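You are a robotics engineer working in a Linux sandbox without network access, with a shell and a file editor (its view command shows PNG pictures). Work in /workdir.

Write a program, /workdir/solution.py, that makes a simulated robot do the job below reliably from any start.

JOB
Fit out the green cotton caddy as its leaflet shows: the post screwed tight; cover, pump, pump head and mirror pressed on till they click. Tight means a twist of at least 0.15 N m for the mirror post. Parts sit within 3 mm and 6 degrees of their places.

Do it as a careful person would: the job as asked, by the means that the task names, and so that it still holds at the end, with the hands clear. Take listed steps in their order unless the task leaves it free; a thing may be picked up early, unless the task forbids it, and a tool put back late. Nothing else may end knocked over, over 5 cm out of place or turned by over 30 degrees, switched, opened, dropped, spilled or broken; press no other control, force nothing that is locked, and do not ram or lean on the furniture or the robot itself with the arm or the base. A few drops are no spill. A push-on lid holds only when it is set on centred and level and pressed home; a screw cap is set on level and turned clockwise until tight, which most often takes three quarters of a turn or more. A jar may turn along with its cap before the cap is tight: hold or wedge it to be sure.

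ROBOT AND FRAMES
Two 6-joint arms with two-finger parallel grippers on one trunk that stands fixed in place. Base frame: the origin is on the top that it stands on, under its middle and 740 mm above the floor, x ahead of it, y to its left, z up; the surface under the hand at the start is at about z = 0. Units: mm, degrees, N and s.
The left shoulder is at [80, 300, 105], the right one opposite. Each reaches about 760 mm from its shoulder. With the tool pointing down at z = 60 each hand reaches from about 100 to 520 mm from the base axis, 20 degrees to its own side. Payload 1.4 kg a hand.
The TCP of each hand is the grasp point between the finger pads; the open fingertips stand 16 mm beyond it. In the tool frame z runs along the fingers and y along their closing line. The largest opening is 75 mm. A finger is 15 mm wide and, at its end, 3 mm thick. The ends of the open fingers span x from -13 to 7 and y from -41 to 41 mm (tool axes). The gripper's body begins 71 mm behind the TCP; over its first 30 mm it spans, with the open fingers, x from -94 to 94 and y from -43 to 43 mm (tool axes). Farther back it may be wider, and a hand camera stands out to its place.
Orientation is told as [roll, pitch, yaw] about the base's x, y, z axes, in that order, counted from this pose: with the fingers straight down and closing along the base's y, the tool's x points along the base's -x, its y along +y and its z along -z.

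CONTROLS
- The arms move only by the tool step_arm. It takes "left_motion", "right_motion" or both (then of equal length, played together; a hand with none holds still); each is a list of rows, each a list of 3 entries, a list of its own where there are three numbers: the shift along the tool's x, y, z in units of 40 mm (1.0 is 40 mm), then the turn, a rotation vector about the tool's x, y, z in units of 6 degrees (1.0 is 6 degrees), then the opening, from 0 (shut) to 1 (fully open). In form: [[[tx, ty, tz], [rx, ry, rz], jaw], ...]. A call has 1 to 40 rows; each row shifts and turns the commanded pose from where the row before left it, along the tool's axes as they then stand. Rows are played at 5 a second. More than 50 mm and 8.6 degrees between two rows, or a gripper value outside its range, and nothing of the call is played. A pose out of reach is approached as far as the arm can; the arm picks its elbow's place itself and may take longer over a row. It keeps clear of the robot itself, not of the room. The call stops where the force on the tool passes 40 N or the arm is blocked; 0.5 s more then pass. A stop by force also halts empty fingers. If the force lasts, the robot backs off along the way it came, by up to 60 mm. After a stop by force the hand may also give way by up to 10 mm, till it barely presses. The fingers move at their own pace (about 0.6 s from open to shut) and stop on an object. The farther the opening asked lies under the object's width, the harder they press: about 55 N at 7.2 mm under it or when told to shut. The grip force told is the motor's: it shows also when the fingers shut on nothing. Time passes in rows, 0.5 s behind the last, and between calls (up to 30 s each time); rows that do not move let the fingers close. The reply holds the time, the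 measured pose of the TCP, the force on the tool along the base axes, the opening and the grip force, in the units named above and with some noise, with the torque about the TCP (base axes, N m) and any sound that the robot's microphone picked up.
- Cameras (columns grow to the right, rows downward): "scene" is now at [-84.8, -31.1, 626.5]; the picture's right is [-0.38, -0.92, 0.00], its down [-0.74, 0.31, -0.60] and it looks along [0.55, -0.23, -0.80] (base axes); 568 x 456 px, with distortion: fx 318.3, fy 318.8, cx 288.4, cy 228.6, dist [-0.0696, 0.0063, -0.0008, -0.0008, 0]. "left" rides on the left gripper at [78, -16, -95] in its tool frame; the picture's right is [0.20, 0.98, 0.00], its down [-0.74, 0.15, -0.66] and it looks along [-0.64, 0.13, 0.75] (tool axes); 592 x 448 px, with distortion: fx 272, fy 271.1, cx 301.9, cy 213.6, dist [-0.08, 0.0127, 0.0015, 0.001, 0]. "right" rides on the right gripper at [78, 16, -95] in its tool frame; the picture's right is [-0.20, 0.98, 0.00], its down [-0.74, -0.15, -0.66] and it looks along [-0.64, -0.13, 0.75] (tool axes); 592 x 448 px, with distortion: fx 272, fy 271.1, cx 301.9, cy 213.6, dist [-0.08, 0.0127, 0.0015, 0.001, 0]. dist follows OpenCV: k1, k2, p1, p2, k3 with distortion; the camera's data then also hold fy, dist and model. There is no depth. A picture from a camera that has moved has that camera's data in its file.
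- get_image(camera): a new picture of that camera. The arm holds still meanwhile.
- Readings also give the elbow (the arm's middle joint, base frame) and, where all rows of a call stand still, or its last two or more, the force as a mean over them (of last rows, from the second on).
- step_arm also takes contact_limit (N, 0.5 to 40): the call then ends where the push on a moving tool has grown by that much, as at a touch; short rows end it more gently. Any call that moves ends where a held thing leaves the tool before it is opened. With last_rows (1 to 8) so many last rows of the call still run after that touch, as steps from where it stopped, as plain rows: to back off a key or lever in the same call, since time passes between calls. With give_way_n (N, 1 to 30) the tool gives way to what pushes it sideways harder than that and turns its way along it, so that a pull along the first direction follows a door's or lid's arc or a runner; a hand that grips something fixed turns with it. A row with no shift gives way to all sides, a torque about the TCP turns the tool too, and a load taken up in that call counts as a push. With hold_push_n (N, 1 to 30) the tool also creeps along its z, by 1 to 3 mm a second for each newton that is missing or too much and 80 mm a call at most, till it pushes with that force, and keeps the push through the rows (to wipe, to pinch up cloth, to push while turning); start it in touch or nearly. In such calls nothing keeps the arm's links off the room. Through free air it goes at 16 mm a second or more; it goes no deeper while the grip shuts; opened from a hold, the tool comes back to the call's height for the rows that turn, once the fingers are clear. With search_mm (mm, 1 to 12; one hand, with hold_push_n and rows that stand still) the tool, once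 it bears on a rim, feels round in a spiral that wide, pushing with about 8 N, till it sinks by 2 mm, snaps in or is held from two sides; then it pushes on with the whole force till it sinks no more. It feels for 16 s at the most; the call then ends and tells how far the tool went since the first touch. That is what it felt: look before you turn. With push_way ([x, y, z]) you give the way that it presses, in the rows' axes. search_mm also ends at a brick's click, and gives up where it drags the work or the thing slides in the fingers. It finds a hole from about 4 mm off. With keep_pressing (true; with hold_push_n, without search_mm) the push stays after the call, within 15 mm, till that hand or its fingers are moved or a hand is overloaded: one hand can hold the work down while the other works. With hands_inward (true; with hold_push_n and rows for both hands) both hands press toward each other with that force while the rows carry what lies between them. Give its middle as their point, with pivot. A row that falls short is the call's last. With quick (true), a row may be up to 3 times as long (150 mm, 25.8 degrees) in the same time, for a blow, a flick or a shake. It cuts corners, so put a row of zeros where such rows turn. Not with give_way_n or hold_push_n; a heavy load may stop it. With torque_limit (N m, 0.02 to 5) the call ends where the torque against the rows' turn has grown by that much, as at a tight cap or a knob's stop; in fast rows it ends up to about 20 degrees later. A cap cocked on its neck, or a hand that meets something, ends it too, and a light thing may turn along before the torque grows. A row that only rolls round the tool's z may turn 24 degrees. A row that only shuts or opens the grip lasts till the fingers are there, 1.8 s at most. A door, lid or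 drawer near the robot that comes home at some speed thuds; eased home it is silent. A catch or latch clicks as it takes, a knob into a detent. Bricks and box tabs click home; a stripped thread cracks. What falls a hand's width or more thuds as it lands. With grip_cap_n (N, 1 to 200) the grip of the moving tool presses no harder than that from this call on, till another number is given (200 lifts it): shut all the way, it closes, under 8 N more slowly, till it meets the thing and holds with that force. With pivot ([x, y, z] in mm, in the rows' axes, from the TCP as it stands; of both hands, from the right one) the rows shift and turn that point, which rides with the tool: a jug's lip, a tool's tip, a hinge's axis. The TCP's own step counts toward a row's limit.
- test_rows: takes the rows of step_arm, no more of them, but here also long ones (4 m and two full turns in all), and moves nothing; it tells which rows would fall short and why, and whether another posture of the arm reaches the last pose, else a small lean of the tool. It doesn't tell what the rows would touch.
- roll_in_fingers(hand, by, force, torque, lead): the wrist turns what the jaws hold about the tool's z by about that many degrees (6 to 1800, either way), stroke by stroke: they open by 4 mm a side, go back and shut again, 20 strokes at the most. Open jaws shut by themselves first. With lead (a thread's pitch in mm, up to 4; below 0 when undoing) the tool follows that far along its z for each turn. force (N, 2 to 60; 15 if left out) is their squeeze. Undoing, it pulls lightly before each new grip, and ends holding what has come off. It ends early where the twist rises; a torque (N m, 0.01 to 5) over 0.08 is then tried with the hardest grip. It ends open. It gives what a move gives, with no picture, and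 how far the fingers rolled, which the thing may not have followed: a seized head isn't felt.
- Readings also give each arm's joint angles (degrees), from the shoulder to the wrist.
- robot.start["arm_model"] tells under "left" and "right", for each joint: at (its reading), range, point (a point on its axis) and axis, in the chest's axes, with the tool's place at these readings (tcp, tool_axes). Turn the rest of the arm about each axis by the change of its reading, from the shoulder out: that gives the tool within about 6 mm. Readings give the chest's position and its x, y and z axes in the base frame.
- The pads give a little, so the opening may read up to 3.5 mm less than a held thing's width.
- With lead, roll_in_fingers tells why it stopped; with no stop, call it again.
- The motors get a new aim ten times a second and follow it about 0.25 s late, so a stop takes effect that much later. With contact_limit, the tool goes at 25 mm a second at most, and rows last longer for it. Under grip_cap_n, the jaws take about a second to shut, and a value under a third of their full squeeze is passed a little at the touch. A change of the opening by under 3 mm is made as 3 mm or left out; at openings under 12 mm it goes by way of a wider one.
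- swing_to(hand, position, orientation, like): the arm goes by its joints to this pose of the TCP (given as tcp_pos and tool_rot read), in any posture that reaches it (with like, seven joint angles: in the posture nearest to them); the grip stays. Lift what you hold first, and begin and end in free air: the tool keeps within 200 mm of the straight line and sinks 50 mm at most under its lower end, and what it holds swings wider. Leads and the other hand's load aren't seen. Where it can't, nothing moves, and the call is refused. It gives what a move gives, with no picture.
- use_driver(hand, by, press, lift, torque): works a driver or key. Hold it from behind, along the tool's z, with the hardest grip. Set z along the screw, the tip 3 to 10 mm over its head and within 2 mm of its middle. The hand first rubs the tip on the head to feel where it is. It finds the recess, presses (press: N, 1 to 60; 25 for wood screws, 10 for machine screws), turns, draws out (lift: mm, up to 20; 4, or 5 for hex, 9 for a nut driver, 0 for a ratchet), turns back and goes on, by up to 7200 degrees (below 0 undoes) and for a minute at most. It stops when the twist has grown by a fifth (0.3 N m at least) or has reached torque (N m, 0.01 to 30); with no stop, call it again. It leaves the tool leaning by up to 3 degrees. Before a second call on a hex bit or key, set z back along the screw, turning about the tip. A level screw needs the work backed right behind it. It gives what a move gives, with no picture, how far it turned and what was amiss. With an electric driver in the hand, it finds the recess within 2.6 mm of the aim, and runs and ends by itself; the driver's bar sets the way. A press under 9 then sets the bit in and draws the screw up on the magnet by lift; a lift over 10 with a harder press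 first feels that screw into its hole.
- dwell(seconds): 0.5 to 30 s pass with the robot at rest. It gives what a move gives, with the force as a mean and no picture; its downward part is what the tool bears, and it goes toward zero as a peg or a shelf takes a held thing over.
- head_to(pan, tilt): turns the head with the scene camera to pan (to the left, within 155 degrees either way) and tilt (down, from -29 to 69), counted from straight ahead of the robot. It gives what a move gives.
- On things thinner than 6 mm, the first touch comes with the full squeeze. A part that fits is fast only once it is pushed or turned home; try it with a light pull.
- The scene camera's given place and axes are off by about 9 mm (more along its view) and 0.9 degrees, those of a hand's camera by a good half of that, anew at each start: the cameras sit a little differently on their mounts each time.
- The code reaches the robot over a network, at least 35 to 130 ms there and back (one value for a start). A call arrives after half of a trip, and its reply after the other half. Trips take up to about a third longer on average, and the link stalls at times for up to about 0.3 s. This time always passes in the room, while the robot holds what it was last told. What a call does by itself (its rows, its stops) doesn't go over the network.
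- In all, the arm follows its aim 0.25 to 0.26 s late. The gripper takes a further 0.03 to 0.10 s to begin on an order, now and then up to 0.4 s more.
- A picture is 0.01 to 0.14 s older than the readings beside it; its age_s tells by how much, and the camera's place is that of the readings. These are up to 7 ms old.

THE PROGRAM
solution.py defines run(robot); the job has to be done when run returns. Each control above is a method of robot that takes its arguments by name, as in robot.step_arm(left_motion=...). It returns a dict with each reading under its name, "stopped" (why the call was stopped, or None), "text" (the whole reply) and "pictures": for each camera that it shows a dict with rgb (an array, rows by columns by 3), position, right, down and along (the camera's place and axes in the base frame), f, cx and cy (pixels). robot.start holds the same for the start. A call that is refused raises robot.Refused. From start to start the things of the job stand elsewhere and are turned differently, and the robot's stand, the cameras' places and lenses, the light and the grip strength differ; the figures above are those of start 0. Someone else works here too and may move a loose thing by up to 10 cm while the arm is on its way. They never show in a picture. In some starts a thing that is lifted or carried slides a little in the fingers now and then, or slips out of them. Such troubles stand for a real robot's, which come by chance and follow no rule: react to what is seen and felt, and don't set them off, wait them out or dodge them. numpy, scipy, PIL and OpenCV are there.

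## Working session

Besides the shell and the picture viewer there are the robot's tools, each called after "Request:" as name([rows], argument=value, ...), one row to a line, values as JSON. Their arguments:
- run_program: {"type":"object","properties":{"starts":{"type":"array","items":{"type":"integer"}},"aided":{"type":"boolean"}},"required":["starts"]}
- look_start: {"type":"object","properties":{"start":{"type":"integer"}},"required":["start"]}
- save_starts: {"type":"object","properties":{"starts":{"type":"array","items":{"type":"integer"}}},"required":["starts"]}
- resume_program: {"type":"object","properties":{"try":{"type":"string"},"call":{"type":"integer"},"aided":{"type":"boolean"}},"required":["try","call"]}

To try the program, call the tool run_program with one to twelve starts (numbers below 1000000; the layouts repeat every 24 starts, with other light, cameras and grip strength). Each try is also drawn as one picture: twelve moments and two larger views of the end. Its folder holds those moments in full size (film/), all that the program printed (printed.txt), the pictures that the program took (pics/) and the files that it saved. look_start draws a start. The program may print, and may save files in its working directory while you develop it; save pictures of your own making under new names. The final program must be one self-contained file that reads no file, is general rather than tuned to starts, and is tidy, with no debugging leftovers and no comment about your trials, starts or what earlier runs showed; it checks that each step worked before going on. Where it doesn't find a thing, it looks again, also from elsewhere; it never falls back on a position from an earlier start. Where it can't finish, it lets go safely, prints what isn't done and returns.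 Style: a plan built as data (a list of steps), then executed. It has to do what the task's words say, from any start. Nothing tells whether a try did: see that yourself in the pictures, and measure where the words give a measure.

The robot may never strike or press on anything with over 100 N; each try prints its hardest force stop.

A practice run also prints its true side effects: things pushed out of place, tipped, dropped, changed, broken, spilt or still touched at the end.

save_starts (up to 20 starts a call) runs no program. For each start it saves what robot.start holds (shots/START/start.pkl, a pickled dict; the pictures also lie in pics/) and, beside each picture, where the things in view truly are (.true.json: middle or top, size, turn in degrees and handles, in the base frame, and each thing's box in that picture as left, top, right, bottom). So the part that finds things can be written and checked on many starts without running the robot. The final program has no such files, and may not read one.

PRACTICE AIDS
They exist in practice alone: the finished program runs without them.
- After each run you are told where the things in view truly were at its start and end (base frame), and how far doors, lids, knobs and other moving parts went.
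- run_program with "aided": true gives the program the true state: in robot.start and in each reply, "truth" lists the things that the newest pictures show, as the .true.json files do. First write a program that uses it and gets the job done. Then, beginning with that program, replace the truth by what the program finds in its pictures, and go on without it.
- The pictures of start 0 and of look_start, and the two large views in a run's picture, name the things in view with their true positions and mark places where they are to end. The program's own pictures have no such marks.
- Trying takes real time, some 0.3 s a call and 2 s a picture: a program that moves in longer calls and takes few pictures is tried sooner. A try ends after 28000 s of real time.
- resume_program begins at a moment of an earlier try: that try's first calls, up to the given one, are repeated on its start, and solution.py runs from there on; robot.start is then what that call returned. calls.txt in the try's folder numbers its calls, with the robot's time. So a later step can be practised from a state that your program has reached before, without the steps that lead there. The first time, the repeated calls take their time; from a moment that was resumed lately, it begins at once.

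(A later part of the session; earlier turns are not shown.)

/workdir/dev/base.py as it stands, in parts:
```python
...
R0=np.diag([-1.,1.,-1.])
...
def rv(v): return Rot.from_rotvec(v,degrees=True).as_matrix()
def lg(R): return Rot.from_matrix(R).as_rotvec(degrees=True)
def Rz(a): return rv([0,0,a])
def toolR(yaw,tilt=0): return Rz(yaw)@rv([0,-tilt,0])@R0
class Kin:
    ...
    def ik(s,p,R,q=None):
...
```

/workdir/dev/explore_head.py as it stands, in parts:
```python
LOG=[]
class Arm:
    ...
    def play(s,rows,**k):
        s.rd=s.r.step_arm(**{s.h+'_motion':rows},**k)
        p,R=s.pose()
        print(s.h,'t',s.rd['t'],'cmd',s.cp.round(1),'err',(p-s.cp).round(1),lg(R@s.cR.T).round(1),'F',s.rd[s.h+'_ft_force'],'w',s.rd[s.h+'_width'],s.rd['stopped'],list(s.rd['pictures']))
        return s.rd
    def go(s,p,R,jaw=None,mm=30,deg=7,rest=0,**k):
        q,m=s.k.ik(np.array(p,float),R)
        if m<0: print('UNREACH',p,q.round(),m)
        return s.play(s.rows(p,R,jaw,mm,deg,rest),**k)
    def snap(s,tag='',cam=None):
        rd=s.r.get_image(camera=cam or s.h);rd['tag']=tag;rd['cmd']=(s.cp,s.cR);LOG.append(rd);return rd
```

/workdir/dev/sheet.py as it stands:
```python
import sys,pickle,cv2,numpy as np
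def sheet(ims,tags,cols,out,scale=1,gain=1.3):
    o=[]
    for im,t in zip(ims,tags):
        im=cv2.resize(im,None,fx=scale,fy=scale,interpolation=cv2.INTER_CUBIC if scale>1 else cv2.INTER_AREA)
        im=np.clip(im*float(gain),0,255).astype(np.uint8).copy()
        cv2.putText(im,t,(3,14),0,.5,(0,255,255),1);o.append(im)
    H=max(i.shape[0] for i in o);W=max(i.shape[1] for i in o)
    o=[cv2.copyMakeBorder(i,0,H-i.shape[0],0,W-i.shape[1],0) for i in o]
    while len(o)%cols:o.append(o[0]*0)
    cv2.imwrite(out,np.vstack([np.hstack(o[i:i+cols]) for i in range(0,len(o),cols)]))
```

View /workdir/v/a.png

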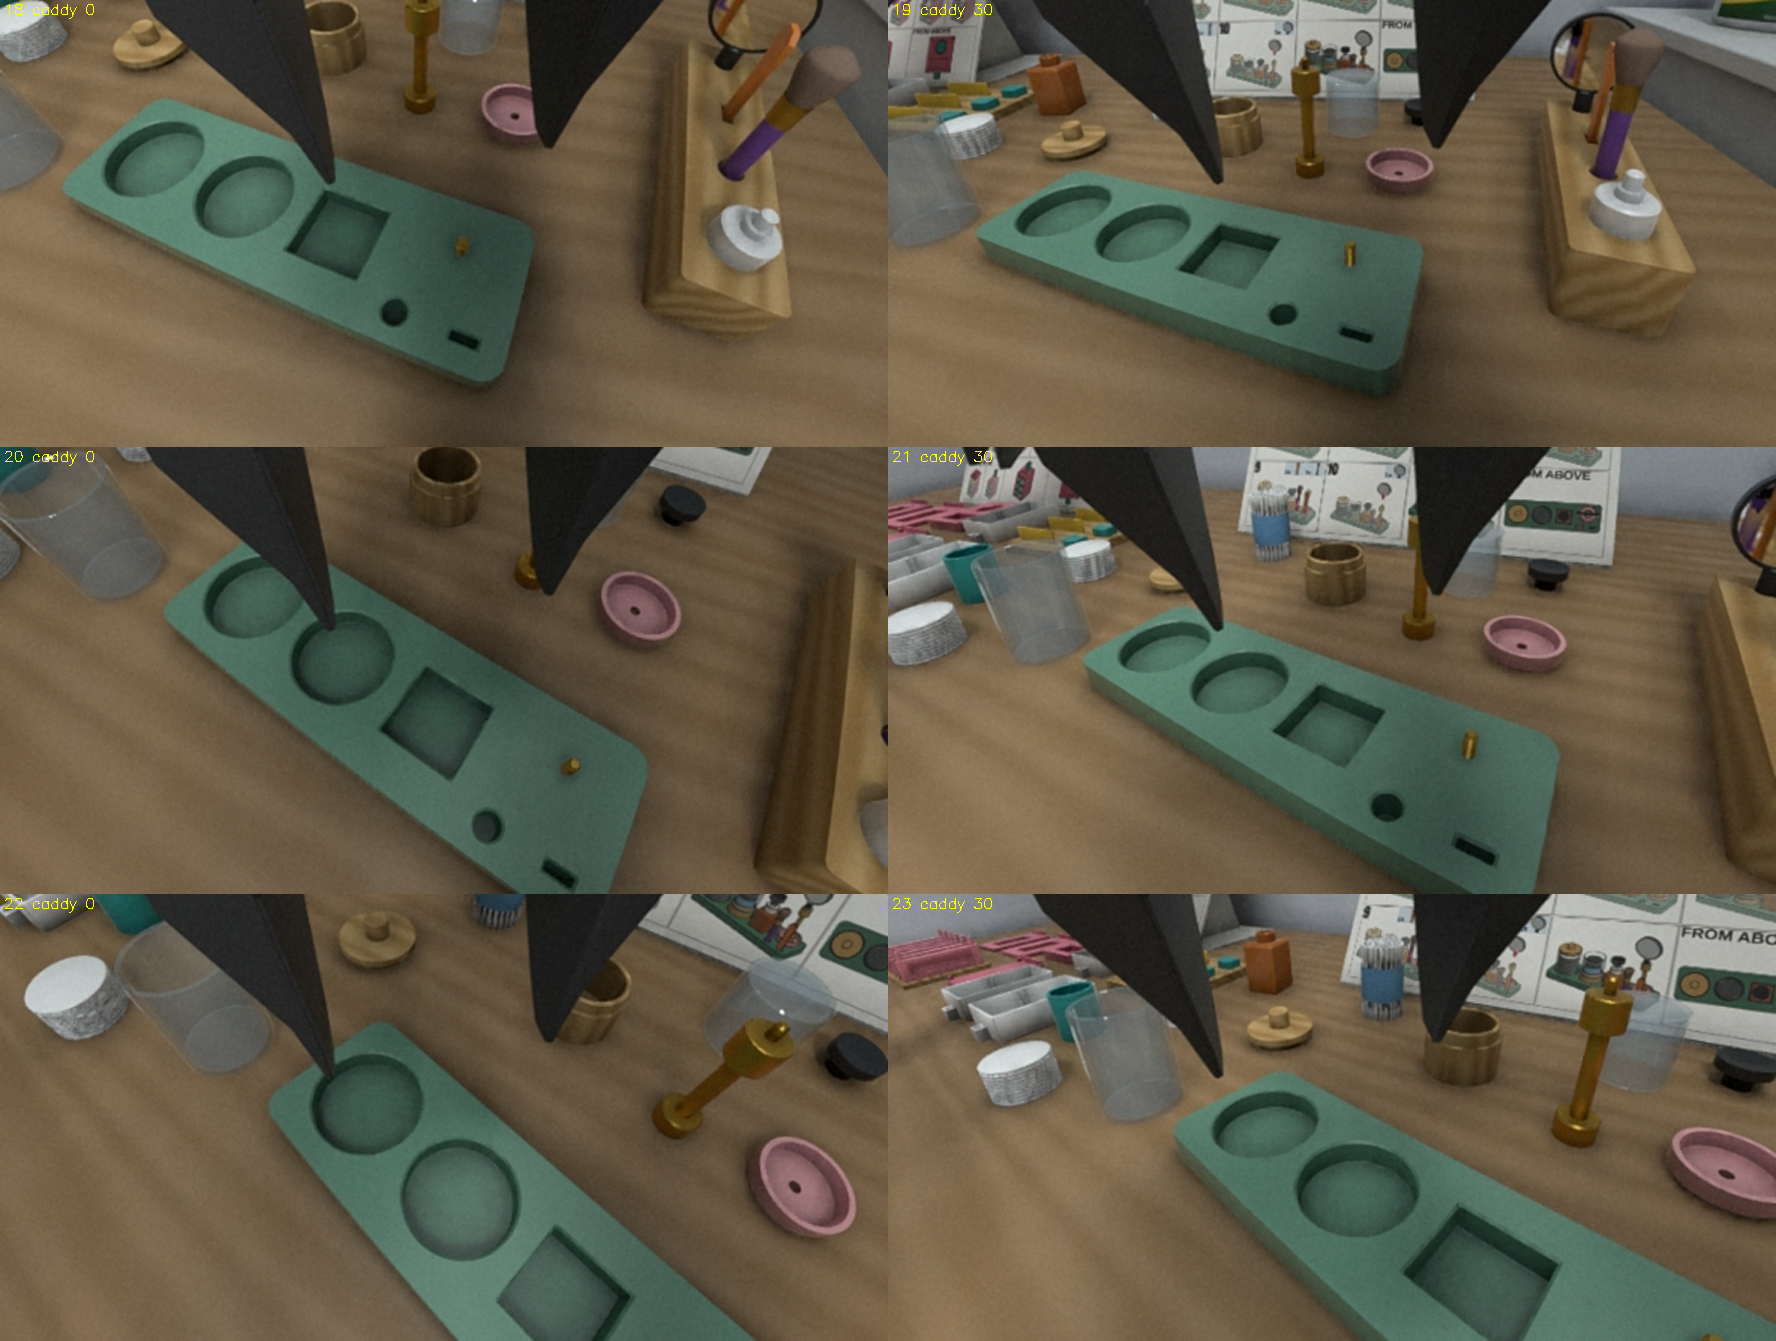

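View /workdir/v/b.png

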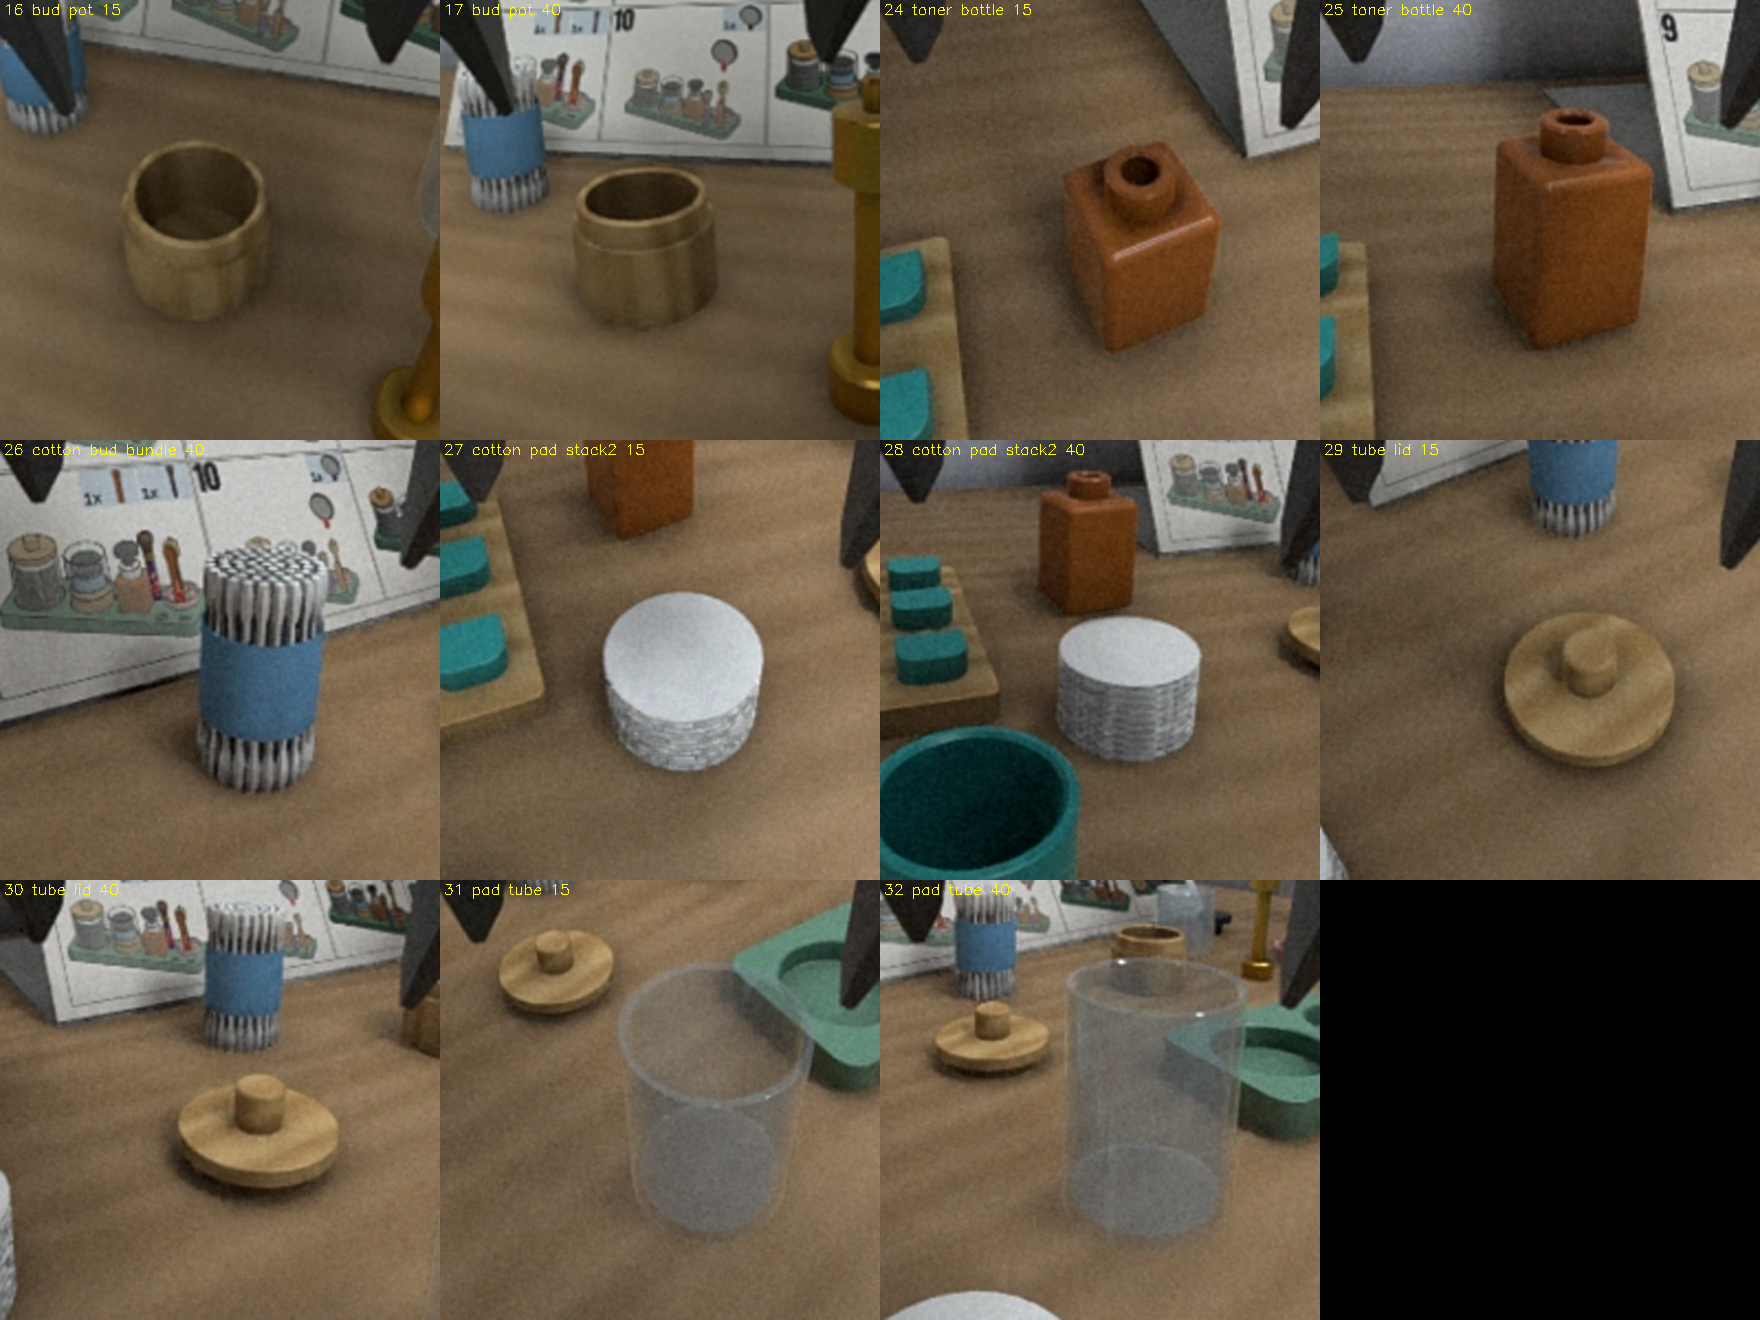

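```bash
cd /workdir; cat > dev/vis0.py <<'E'
from base import *
from scipy.optimize import least_squares
def camT(pic):
    T=np.eye(4);M=np.array([pic['right'],pic['down'],pic['along']]).T;u,_,v=np.linalg.svd(M);T[:3,:3]=u@v;T[:3,3]=pic['position'];return T
def mk(R,p):
    T=np.eye(4);T[:3,:3]=R;T[:3,3]=p;return T
def ex(d): return mk(rv(d[3:6]),d[:3])
def ln(T): return np.r_[T[:3,3],lg(T[:3,:3])]
inv=np.linalg.inv
def tf(T,P): return P@T[:3,:3].T+T[:3,3]
def proj(pic,X):
    z=np.maximum(X[...,2],1);x=X[...,0]/z;y=X[...,1]/z;r=np.minimum(x*x+y*y,3);k1,k2,p1,p2,_=pic['dist'];g=1+k1*r+k2*r*r
    return np.stack([pic['f']*(x*g+2*p1*x*y+p2*(r+2*x*x))+pic['cx'],pic['fy']*(y*g+p1*(r+2*y*y)+2*p2*x*y)+pic['cy']],-1)
def samp(im,uv):
    s=uv.shape[:-1];u=uv.reshape(-1,2).astype(np.float32);n=len(u);u=np.vstack([u,np.zeros((-n%512,2),np.float32)]).reshape(-1,512,2)
    o=cv2.remap(im,u,None,cv2.INTER_LINEAR,borderMode=cv2.BORDER_REPLICATE)
    return o.reshape((-1,)+im.shape[2:])[:n].reshape(s+im.shape[2:])
E
python3 - <<'E'
import sys; sys.path.insert(0,'dev')
from vis0 import *
from sheet import *
L=pickle.load(open('runs/004_start0/log.pkl','rb'))
W=mk(Rz(-101),[257,-157,0])
out=[]
for i in [18,20,22]:
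    pic=L[i]['pictures']['right'];T=inv(camT(pic))@W
    xs,ys=np.meshgrid(np.arange(-160,160,.25),np.arange(65,-65,-.25))
    im=samp(pic['rgb'][:,:,::-1].copy(),proj(pic,tf(T,np.stack([xs,ys,xs*0+20],-1)))).copy()
    for x in range(-160,160,20): cv2.line(im,(int((x+160)*4),0),(int((x+160)*4),600),(0,0,255 if x==0 else 100),1)
    for y in range(-60,61,20): cv2.line(im,(0,int((65-y)*4)),(1300,int((65-y)*4)),(0,0,255 if y==0 else 100),1)
    out.append(im)
sheet(out,['']*3,1,'v/a.png')
E
```

```text
(no output)
```

View /workdir/v/a.png

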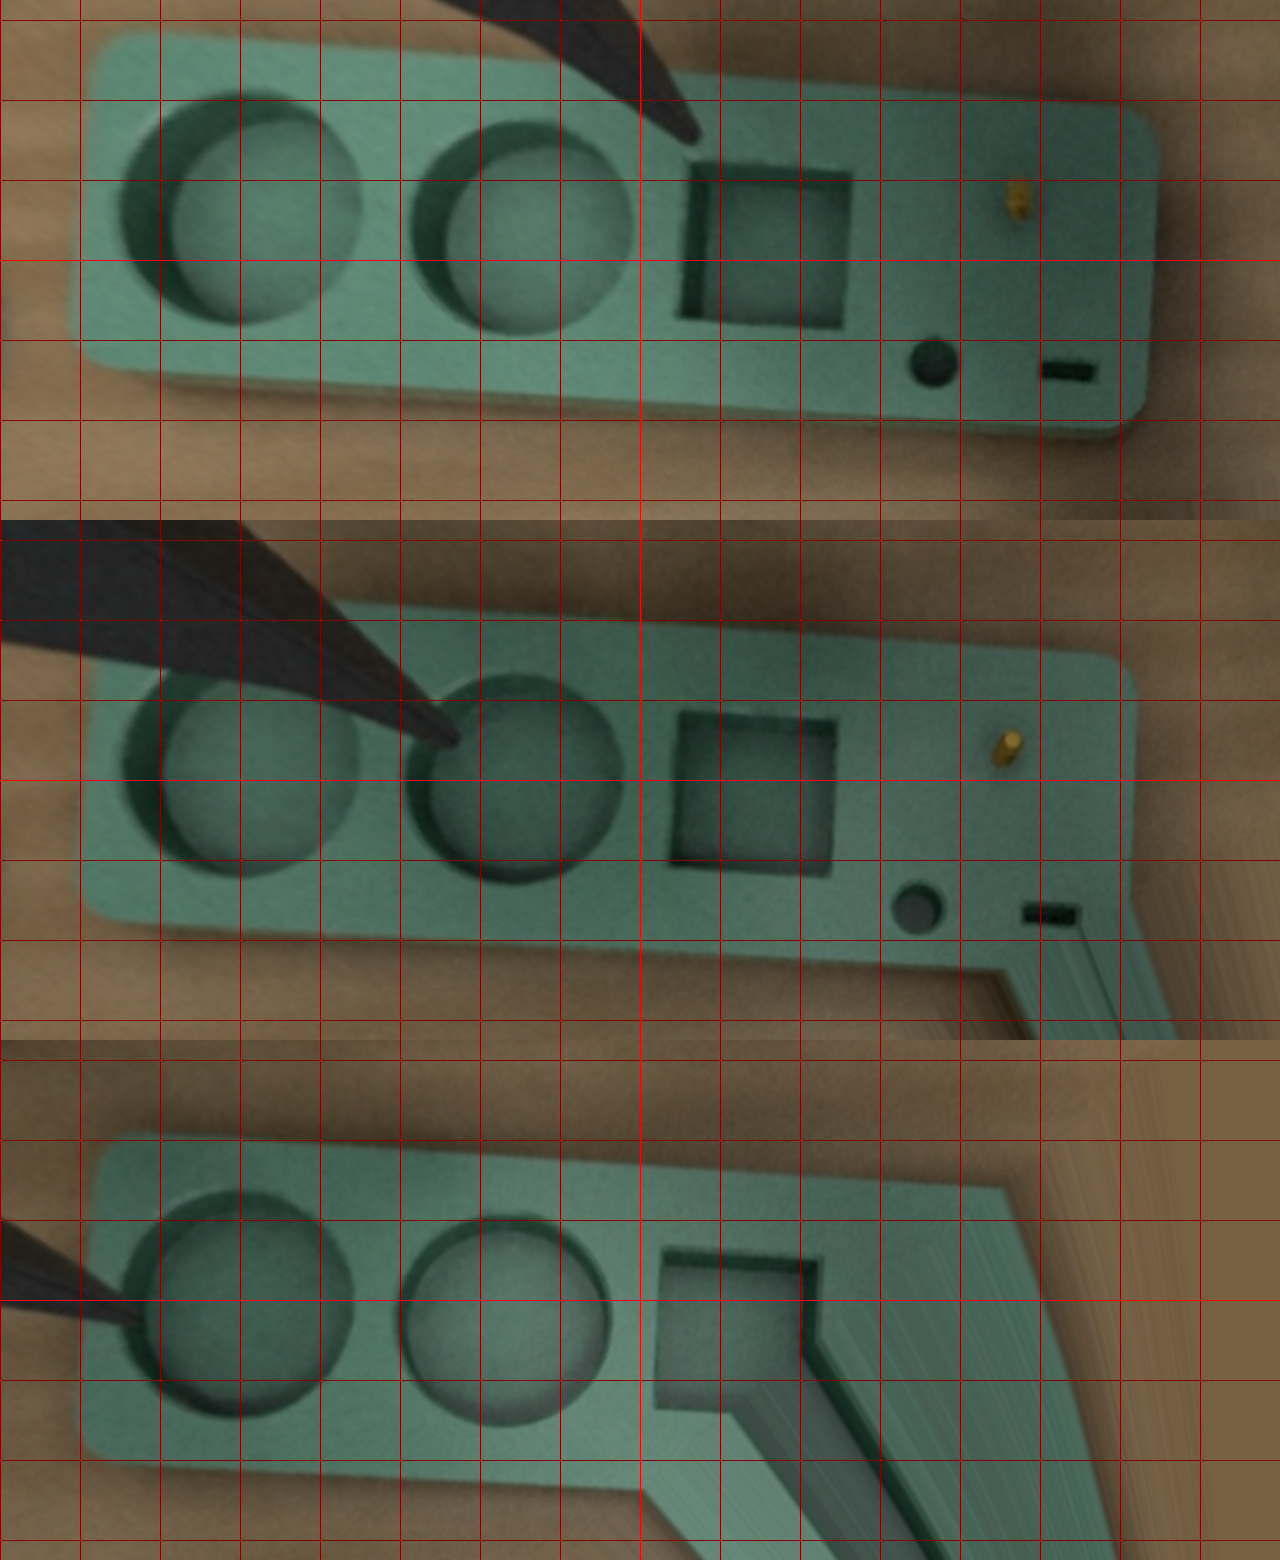

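```bash
cd /workdir; cat > dev/e3.py <<'E'
def run(robot):
    T={t['name']:t for t in robot.start['truth']}
    c=T['caddy base'];C=np.array(c['centre']);rng=np.random.default_rng(int(C[0]))
    R=Arm(robot,'right');L=Arm(robot,'left')
    for A in (R,L):
        A.go(A.cp+[0,0,15],A.cR,1)
        A.go(A.cp+[20,0,70],toolR(0,25),1)
    home={R:[330,-380,230],L:[330,380,230]}
    R.go(home[R],toolR(0,25));L.go(home[L],toolR(0,25))
    for A in (R,L):
        n=0;b=A.k.pt[0]
        while n<32:
            p=np.array([rng.uniform(170,480),C[1]+rng.uniform(-200,200),rng.uniform(125,210)])
            if p[1]<-200 and p[2]<165: continue
            if np.hypot(*(p-b)[:2])<200: continue
            az=np.degrees(np.arctan2(*(p-b)[[1,0]]))
            M=Rz(az)@rv([rng.uniform(-12,12),-rng.uniform(0,35),0])@Rz(rng.uniform(-90,90))@R0
            if A.k.ik(p,M)[1]<5: continue
            cam=p+M@[78,0,-95];al=M@[-.64,0,.75];dn=M@[-.75,0,-.64];ri=M[:,1];ok=True
            for s in (-110,110):
                X=C+Rz(c['yaw'])@[s,0,0]-cam;x,y=X@ri/(X@al),X@dn/(X@al)
                if X@al<50 or abs(x)>1.05 or y<-.8 or y>.15: ok=False
            if not ok or cam[2]<160: continue
            keep=A.cp,A.cR
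            rows=A.rows(p,M,rest=1)
            tr=robot.test_rows(**{A.h+'_motion':rows})
            if n==0: print(tr)
            if 'short' in tr['text'] and 'no row' not in tr['text'].lower(): print(tr['text']);A.cp,A.cR=keep;n+=.1;continue
            A.play(rows);rd=A.snap('cal');rd['rd']=A.rd;rd.pop('truth');n+=1
            if n%8<1:
                for d in ([0,15,0],[0,-15,0],[0,0,0]):
                    A.go(p+d,M@Rz(d[1]));A.go(p,M,rest=1);rd=A.snap('rep');rd['rd']=A.rd;rd.pop('truth')
        A.go(home[A],toolR(0,25))
    pickle.dump(dict(log=LOG,start=robot.start),open('log.pkl','wb'))
E
cat dev/base.py dev/explore_head.py dev/e3.py > solution.py
```

```text
(no output)
```

Request:
run_program(starts=[2], aided=true)

```text
start 2: the program ran to its end; ended at 243 s after 272 calls; force stops 0; side effects: none; picture: runs/005_start2/film.png
truly, at the start (base frame, mm): caddy base middle [281.0, -55.0, 16.0], turned -87.0 degrees; ring dish middle [383.0, -45.0, 7.0], turned -94.0 degrees; pad tube middle [156.0, 36.0, 39.0], turned -68.0 degrees; bud pot middle [296.0, 129.0, 20.0], turned -93.0 degrees; toner bottle middle [532.0, 135.0, 35.0], turned -88.0 degrees; cotton pad stack middle [191.0, 202.0, 15.0], turned -88.0 degrees; cotton pad stack middle [455.0, 211.0, 15.0], turned -106.0 degrees; cotton bud bundle middle [454.0, 141.0, 36.0], turned -96.0 degrees; tube lid middle [392.0, 62.0, 14.0], turned -100.0 degrees; face brush middle [284.0, -344.0, 78.0], turned -99.0 degrees; cream spatula middle [334.0, -352.0, 68.0], turned -9.0 degrees; mirror post middle [182.0, -185.0, 49.0], turned -111.0 degrees; toner pump middle [235.0, -336.0, 39.0], turned -99.0 degrees; bud cover middle [457.0, -151.0, 27.0], turned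 -102.0 degrees; pump head middle [376.0, -148.0, 11.0], turned -72.0 degrees; swivel mirror middle [390.0, -361.0, 84.0], turned -99.0 degrees
truly, at the end (base frame, mm): caddy base middle [281.0, -55.0, 16.0], turned -87.0 degrees; ring dish middle [383.0, -45.0, 7.0], turned -94.0 degrees; pad tube middle [156.0, 36.0, 39.0], turned -68.0 degrees; bud pot middle [296.0, 129.0, 20.0], turned -93.0 degrees; toner bottle middle [532.0, 135.0, 35.0], turned -88.0 degrees; cotton pad stack middle [191.0, 202.0, 15.0], turned -88.0 degrees; cotton pad stack middle [455.0, 211.0, 15.0], turned -106.0 degrees; cotton bud bundle middle [454.0, 141.0, 36.0], turned -96.0 degrees; tube lid middle [392.0, 62.0, 14.0], turned -100.0 degrees; face brush middle [284.0, -344.0, 78.0], turned -99.0 degrees; cream spatula middle [334.0, -352.0, 68.0], turned -9.0 degrees; mirror post middle [182.0, -185.0, 49.0], turned -111.0 degrees; toner pump middle [235.0, -336.0, 39.0], turned -99.0 degrees; bud cover middle [457.0, -151.0, 27.0], turned -102.0 degrees; pump head middle [376.0, -148.0, 11.0], turned -72.0 degrees; swivel mirror middle [390.0, -361.0, 84.0], turned -99.0 degrees
75.1 None []
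left t 200.1 cmd [174.5  11.2 166.4] err [ 1.6 -3.3 -2.1] [ 0.3 -0.4 -0.4] F [0.8, -3.9, 2.3] w 75.1 None []
left t 204.9 cmd [239.2  54.3 193.9] err [-1.2 -0.9 -1.3] [0.7 0.2 0.3] F [-0.2, -3.3, 2.4] w 75.1 None []
left t 206.3 cmd [239.2  69.3 193.9] err [-0.9 -1.6  0.2] [ 0.2 -0.1  0.3] F [-1.8, -4.7, 3.6] w 75.1 None []
left t 207.7 cmd [239.2  54.3 193.9] err [-1.1  2.5 -1.7] [ 0.5  0.  -0.2] F [-0.2, 3.0, -0.9] w 75.1 None []
left t 209.0 cmd [239.2  39.3 193.9] err [-1.   1.8 -1.9] [ 0.2 -0.  -0.4] F [0.0, 4.7, -3.8] w 75.1 None []
left t 210.3 cmd [239.2  54.3 193.9] err [-1.5 -1.4 -0.4] [0.1 0.2 0.3] F [0.5, -1.4, 1.7] w 75.1 None []
left t 211.2 cmd [239.2  54.3 193.9] err [-1.4 -1.4 -0.4] [0.1 0.2 0.3] F [-0.2, -3.2, 1.9] w 75.1 None []
left t 212.2 cmd [239.2  54.3 193.9] err [-1.4 -1.4 -0.5] [0.1 0.2 0.3] F [0.6, -3.2, 0.9] w 75.1 None []
left t 215.4 cmd [267.5  41.4 149.2] err [-0.6  0.5  0.7] [ 0.1 -0.8 -0.7] F [-3.0, 2.6, -2.4] w 75.1 None []
left t 218.6 cmd [292.7 -11.9 137.4] err [ 0.6 -0.4 -2.6] [0.5 0.7 0.4] F [2.5, -3.8, 1.4] w 75.1 None []
left t 221.0 cmd [243.3  93.5 193.6] err [-0.1 -0.9 -4.8] [ 1.   0.1 -0.5] F [0.4, 0.9, -3.3] w 75.1 None []
left t 222.8 cmd [311.3 109.9 136.6] err [ 1.4 -1.4  1. ] [ 0.9 -0.1 -0.9] F [2.2, -2.5, 2.3] w 75.1 None []
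left t 226.0 cmd [194.6  57.6 178.4] err [ 2.9 -2.4  0.5] [-0.  -0.6 -0.1] F [1.3, -1.1, 2.0] w 75.1 None []
left t 227.9 cmd [200.7  39.6 154.8] err [-1.6  0.6 -2. ] [ 0.2 -0.9 -1. ] F [-3.3, 2.1, -1.7] w 75.1 None []
left t 230.1 cmd [232.2  70.7 181.7] err [-3.6  1.3 -5.7] [1.2 0.9 0.3] F [-1.2, -0.2, -1.4] w 75.1 None []
left t 232.2 cmd [260.4  48.8 130.6] err [-2.3  0.4  0.8] [-1.  -0.3  0.5] F [-3.1, 4.4, -2.4] w 75.1 None []
left t 233.4 cmd [260.4  63.8 130.6] err [ 0.4 -1.3 -1.8] [0.3 0.2 0.6] F [3.7, -3.9, 2.1] w 75.1 None []
left t 234.8 cmd [260.4  48.8 130.6] err [-0.6  0.4  0.5] [-0.1 -0.3 -0.6] F [-2.3, 3.4, -2.8] w 75.1 None []
left t 236.1 cmd [260.4  33.8 130.6] err [-1.7  0.4  0.2] [-0.  -0.3 -0.5] F [-5.0, 5.8, -3.7] w 75.1 None []
left t 237.5 cmd [260.4  48.8 130.6] err [-0.1 -1.  -2.5] [0.5 0.2 0.6] F [4.3, -3.5, 2.4] w 75.1 None []
left t 238.4 cmd [260.4  48.8 130.6] err [-0.1 -0.9 -2.4] [0.6 0.3 0.6] F [2.7, -2.7, 0.7] w 75.1 None []
left t 239.4 cmd [260.4  48.8 130.6] err [-0.1 -0.8 -2.4] [0.6 0.3 0.6] F [2.6, -2.5, 1.2] w 75.1 None []
left t 242.5 cmd [330. 380. 230.] err [-3.1 -2.1 -2.4] [ 0.1  0.2 -0.3] F [-4.6, -2.3, -5.9] w 75.1 None []
```

```bash
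cd /workdir; grep -v "^right t\|^left t" runs/005_start2/printed.txt | cut -c1-400 | head; cat > dev/cadfit.py <<'E'
from vis0 import *
G0=dict(H=20.,rc=12.,tx=-95.,tr=30.,px=-24.,pr=27.8,bx=36.,bw=20.8,sx=99.,sy=14.,sr=3.,hx=79.,hy=-26.,hr=6.5,lx=112.,ly=-26.,lw=7.3,lh=2.6,tf=10.,pf=10.,bf=10.,wy=0.)
def circ(x,y,r,z,n):
    a=np.arange(n)*2*np.pi/n;N=np.c_[np.cos(a),np.sin(a),0*a];return N*r+[x,y,z],N
def rect(x,y,w,h,z,nw,nh,rc=0,trim=1.5):
    P=[];N=[]
    for s in(1,-1):
        P.append(np.c_[x+np.linspace(-1,1,nw)*(w-rc-trim),np.full(nw,y+s*h),np.full(nw,z)]);N.append(np.tile([0,s,0],(nw,1)))
        P.append(np.c_[np.full(nh,x+s*w),y+np.linspace(-1,1,nh)*(h-rc-trim),np.full(nh,z)]);N.append(np.tile([s,0,0],(nh,1)))
    if rc:
        p,n=circ(0,0,rc,z,20);k=(abs(n[:,:2])>.1).all(1);P.append(p[k]+np.sign(n[k])*[w-rc,h-rc,0]+[x,y,0]);N.append(n[k])
    return np.vstack(P),np.vstack(N)
def model(g):
    H=g['H'];y=g['wy']
    return dict(top=rect(0,0,135,43,H,60,18,g['rc']),bot=rect(0,0,135,43,0,40,12,g['rc']),
      tube=circ(g['tx'],y,g['tr'],H,48),pot=circ(g['px'],y,g['pr'],H,48),sq=rect(g['bx'],y,g['bw'],g['bw'],H,10,10),
      hole=circ(g['hx'],g['hy'],g['hr'],H,14),slot=rect(g['lx'],g['ly'],g['lw'],g['lh'],H,5,2),
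      tubef=circ(g['tx'],y,g['tr'],g['tf'],48),potf=circ(g['px'],y,g['pr'],g['pf'],48),sqf=rect(g['bx'],y,g['bw'],g['bw'],g['bf'],10,10))
def flat(g):
    m=model(g);P=np.vstack([v[0] for v in m.values()]);N=np.vstack([v[1] for v in m.values()]);K=np.concatenate([[k]*len(v[0]) for k,v in m.items()]);return P,N,K
def feats(pic):
    if 'F' not in pic:
        im=cv2.GaussianBlur(pic['rgb'].astype(np.float32),(0,0),.7)+6
        Y=im@np.float32([.3,.59,.11]);gr=(im[...,1]-im[...,0])
        pic['F']=np.dstack([Y,gr,im[...,2]-Y,gr/Y])
    return pic['F']
def visible(pic,T,P,N,K):
    C=inv(T)[:3,3];V=C-P;V/=np.linalg.norm(V,axis=1)[:,None];f=(V*N).sum(1)
    ok=np.ones(len(P),bool)
    ok[(K=='bot')&(f<.2)]=0;ok[(K=='top')&(f>-.0)&(f<.2)]=0
    ok[np.isin(K,['tubef','potf','sqf'])&(f>-.3)]=0
    ok[np.isin(K,['tube','pot','sq'])&(f<0)&(f>-.2)]=0
    uv=proj(pic,tf(T,P));ok&=(uv>6).all(1)&(uv<[586,442]).all(1)
    return ok,f
def measure(pic,T,P,N,K,reach,coarse=False):
    F=feats(pic);ok,f=visible(pic,T,P,N,K)
    Tn=np.cross(N,[0,0,1.]);uv=proj(pic,tf(T,P));t=proj(pic,tf(T,P+Tn*.5))-uv;t/=np.linalg.norm(t,axis=1)[:,None]
    n=t[:,::-1]*[1,-1];n*=np.sign(((proj(pic,tf(T,P+N*.5))-uv)*n).sum(1))[:,None]
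    s=np.arange(-reach-1,reach+1.01,.5)
    S=sum(samp(F,uv[:,None]+s[None,:,None]*n[:,None]+k*t[:,None]) for k in(-1.5,0,1.5))/3
    D=(S[:,2:]-S[:,:-2]);s=s[1:-1];Y=S[:,1:-1,0];gn=S[:,1:-1,3]
    sil=(K=='bot')|((K=='top')&(f<0));fl=np.isin(K,['tubef','potf','sqf'])
    sc=np.where(sil[:,None],-D[...,1]*(gn>-.25),D[...,0]*np.where(fl|(K=='top'),-1,1)[:,None]*(gn>.15))
    if coarse: ok&=sil
    i=np.argmax(sc[:,1:-1]*np.exp(-.5*(s[1:-1]/reach)**2),1)+1;r=np.arange(len(P));a,b,c=sc[r,i-1],sc[r,i],sc[r,i+1]
    off=s[i]+.5*np.clip(.5*(a-c)/np.minimum(a-2*b+c,-1e-6),-1,1)
    j=np.clip(i+1-5,0,S.shape[1]-1);j2=np.clip(i+1+5,0,S.shape[1]-1)
    ok&=(b>1.2)&(b>=a)&(b>=c)&(S[r,j,3]>.12)&np.where(sil,S[r,j2,3]<-.05,S[r,j2,3]>.12)
    return ok,uv+off[:,None]*n,n,f
def fit(pic,T,g,reaches=(30,20,10,5,3,2)):
    P,N,K=flat(g)
    for reach in reaches:
        ok,q,n,f=measure(pic,T,P,N,K,reach,reach>8)
        for it in range(5):
            res=lambda d:((proj(pic,tf(T@ex(d),P[ok]))-q[ok])*n[ok]).sum(1)
            r=res(np.zeros(6));J=np.array([(res(e*1e-3)-r)/1e-3 for e in np.eye(6)]).T
            w=1/(1+(r/max(.5,reach/2/(it+1)))**2)
            T=T@ex(-np.linalg.solve(J.T@(J*w[:,None])+np.diag([.01]*3+[.3]*3)*(reach>8)+1e-6*np.eye(6),J.T@(w*r)))
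    return T,ok,q,n,r,f
if __name__=='__main__':
    import sys
    from sheet import *
    D=pickle.load(open(sys.argv[1]+'/log.pkl','rb'));c=[t for t in D['start']['truth'] if t['name']=='caddy base'][0]
    W=mk(Rz(c['yaw']),c['centre'][:2]+[0]);pics=[list(l['pictures'].values())[0] for l in D['log']]
    g=dict(G0);Ts=[inv(camT(p))@W for p in pics];keys=list(g)
    for rnd in range(4):
        out=[fit(p,T,g,(30,30,20,10,5,3,2) if rnd==0 else (4,3,2)) for p,T in zip(pics,Ts)];Ts=[o[0] for o in out]
        A=0;b=0;P,N,K=flat(g);dP=[(flat({**g,k:g[k]+1e-3})[0]-P)/1e-3 for k in keys]
        for p,(T,ok,q,n,r,f) in zip(pics,out):
            if ok.sum()<120:continue
            res=lambda T,P:((proj(p,tf(T,P[ok]))-q[ok])*n[ok]).sum(1);r=res(T,P)
            Jp=np.array([(res(T@ex(e*1e-3),P)-r)/1e-3 for e in np.eye(6)]).T;Jg=np.array([(res(T,P+d*1e-3)-r)/1e-3 for d in dP]).T
            w=np.sqrt(1/(1+(r/.5)**2))[:,None];Jp*=w;Jg*=w;Jg-=Jp@np.linalg.lstsq(Jp,Jg,rcond=None)[0];A=A+Jg.T@Jg;b=b+Jg.T@(r*w[:,0])
        d=-np.linalg.solve(A+.1*np.eye(len(keys)),b)
        for k,x in zip(keys,d):g[k]+=x
        print({k:round(float(v),2) for k,v in g.items()})
    print([(int(o[1].sum()),round(float(np.median(abs(o[4]))),2)) for o in out])
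    for k in np.unique(K):
        for nm,sg in(('far',-1),('near',1)):
            rr=np.concatenate([o[4][(K[o[1]]==k)&(o[5][o[1]]*sg>0)] for o in out])
            if len(rr):print(k,nm,len(rr),np.median(rr).round(2),np.median(abs(rr-np.median(rr))).round(2),end=' | ')
    ims=[]
    for p,o in list(zip(pics,out))[::14]:
        im=cv2.resize(p['rgb'][:300,:,::-1],None,fx=1.5,fy=1.5)
        for u,k in zip(proj(p,tf(o[0],P)),o[1]):
            if k:cv2.circle(im,tuple(((u+.5)*1.5).astype(int)),1,(0,0,255),-1)
        ims.append(im)
    sheet(ims[:6],['']*6,2,'v/a.png')
    pickle.dump(Ts,open(sys.argv[1]+'/Ts.pkl','wb'))
E
time python3 dev/cadfit.py runs/005_start2
```

```text
{'stopped': None, 'text': 'every row is in reach', 'every row is in reach': '', 'truth': [{'name': 'caddy base', 'centre': [281.0, -55.0, 16.0], 'size': [270.0, 86.0, 32.0], 'yaw': -87.0, 'tilt': 0, 'foot_top_z': [0.0, 32.0]}, {'name': 'ring dish', 'centre': [383.0, -45.0, 7.0], 'size': [52.0, 52.0, 13.0], 'yaw': -94.0, 'tilt': 0, 'foot_top_z': [0.0, 13.0]}, {'name': 'pad tube', 'centre': [156.0, 
{'stopped': None, 'text': 'every row is in reach', 'every row is in reach': '', 'truth': [{'name': 'caddy base', 'centre': [281.0, -55.0, 16.0], 'size': [270.0, 86.0, 32.0], 'yaw': -87.0, 'tilt': 0, 'foot_top_z': [0.0, 32.0]}, {'name': 'ring dish', 'centre': [383.0, -45.0, 7.0], 'size': [52.0, 52.0, 13.0], 'yaw': -94.0, 'tilt': 0, 'foot_top_z': [0.0, 13.0]}, {'name': 'pad tube', 'centre': [156.0, 
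{'H': 17.91, 'rc': 12.7, 'tx': -95.94, 'tr': 29.84, 'px': -26.43, 'pr': 27.68, 'bx': 34.73, 'bw': 20.81, 'sx': 99.0, 'sy': 14.0, 'sr': 3.0, 'hx': 78.86, 'hy': -27.4, 'hr': 6.0, 'lx': 111.6, 'ly': -27.1, 'lw': 7.27, 'lh': 2.49, 'tf': 6.08, 'pf': 6.23, 'bf': 6.66, 'wy': -0.42}
{'H': 16.82, 'rc': 12.86, 'tx': -96.35, 'tr': 29.78, 'px': -27.35, 'pr': 27.69, 'bx': 34.2, 'bw': 20.8, 'sx': 99.0, 'sy': 14.0, 'sr': 3.0, 'hx': 78.73, 'hy': -27.98, 'hr': 5.99, 'lx': 112.81, 'ly': -27.74, 'lw': 6.75, 'lh': 2.52, 'tf': 4.53, 'pf': 4.59, 'bf': 4.79, 'wy': -0.55}
{'H': 16.66, 'rc': 12.9, 'tx': -96.52, 'tr': 29.76, 'px': -27.66, 'pr': 27.69, 'bx': 34.01, 'bw': 20.79, 'sx': 99.0, 'sy': 14.0, 'sr': 3.0, 'hx': 78.79, 'hy': -28.23, 'hr': 6.0, 'lx': 113.25, 'ly': -28.15, 'lw': 6.78, 'lh': 2.43, 'tf': 4.23, 'pf': 4.27, 'bf': 4.39, 'wy': -0.58}
{'H': 16.6, 'rc': 12.95, 'tx': -96.58, 'tr': 29.76, 'px': -27.78, 'pr': 27.69, 'bx': 33.95, 'bw': 20.78, 'sx': 99.0, 'sy': 14.0, 'sr': 3.0, 'hx': 78.84, 'hy': -28.32, 'hr': 6.02, 'lx': 113.47, 'ly': -28.3, 'lw': 6.88, 'lh': 2.36, 'tf': 4.12, 'pf': 4.17, 'bf': 4.28, 'wy': -0.59}
[(185, 0.12), (344, 0.1), (335, 0.13), (125, 0.12), (311, 0.1), (302, 0.12), (327, 0.1), (305, 0.12), (321, 0.12), (290, 0.12), (313, 0.13), (307, 0.11), (333, 0.1), (301, 0.11), (179, 0.14), (217, 0.14), (275, 0.12), (244, 0.15), (337, 0.11), (329, 0.12), (320, 0.12), (331, 0.13), (217, 0.18), (251, 0.11), (318, 0.11), (252, 0.13), (229, 0.11), (349, 0.12), (318, 0.11), (331, 0.12), (336, 0.1), (333, 0.11), (337, 0.11), (327, 0.11), (335, 0.11), (286, 0.11), (344, 0.14), (263, 0.18), (329, 0.12), (352, 0.1), (206, 0.1), (207, 0.1), (205, 0.13), (206, 0.14), (176, 0.15), (265, 0.12), (99, 0.08), (68, 0.07), (240, 0.13), (258, 0.11), (241, 0.11), (343, 0.12), (339, 0.11), (346, 0.11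), (345, 0.11), (263, 0.12), (335, 0.11), (214, 0.13), (295, 0.1), (349, 0.1), (263, 0.11), (105, 0.11), (367, 0.08), (364, 0.1), (338, 0.1), (337, 0.1), (287, 0.11), (244, 0.19), (64, 0.07), (104, 0.1), (275, 0.1), (346, 0.11), (332, 0.11), (281, 0.11), (273, 0.12), (267, 0.11), (272, 0.11), (93, 0.1), (184, 0.14), (238, 0.09), (47, 0.23), (337, 0.09), (340, 0.09), (277, 0.1), (60, 0.09), (165, 0.11), (155, 0.11), (166, 0.1)]
bot near 1190 0.04 0.11 | hole far 435 0.05 0.18 | hole near 406 0.04 0.22 | pot far 1346 0.07 0.11 | pot near 1406 -0.04 0.14 | potf far 1199 0.03 0.14 | slot far 394 0.12 0.28 | slot near 469 -0.02 0.12 | sq far 1036 0.07 0.14 | sq near 1195 0.02 0.14 | sqf far 873 0.04 0.13 | top far 7050 -0.02 0.09 | top near 2526 0.02 0.07 | tube far 1360 0.07 0.12 | tube near 1328 -0.06 0.15 | tubef far 1206 0.03 0.12 | 
real	0m10.958s
user	0m10.273s
sys	0m0.735s
```

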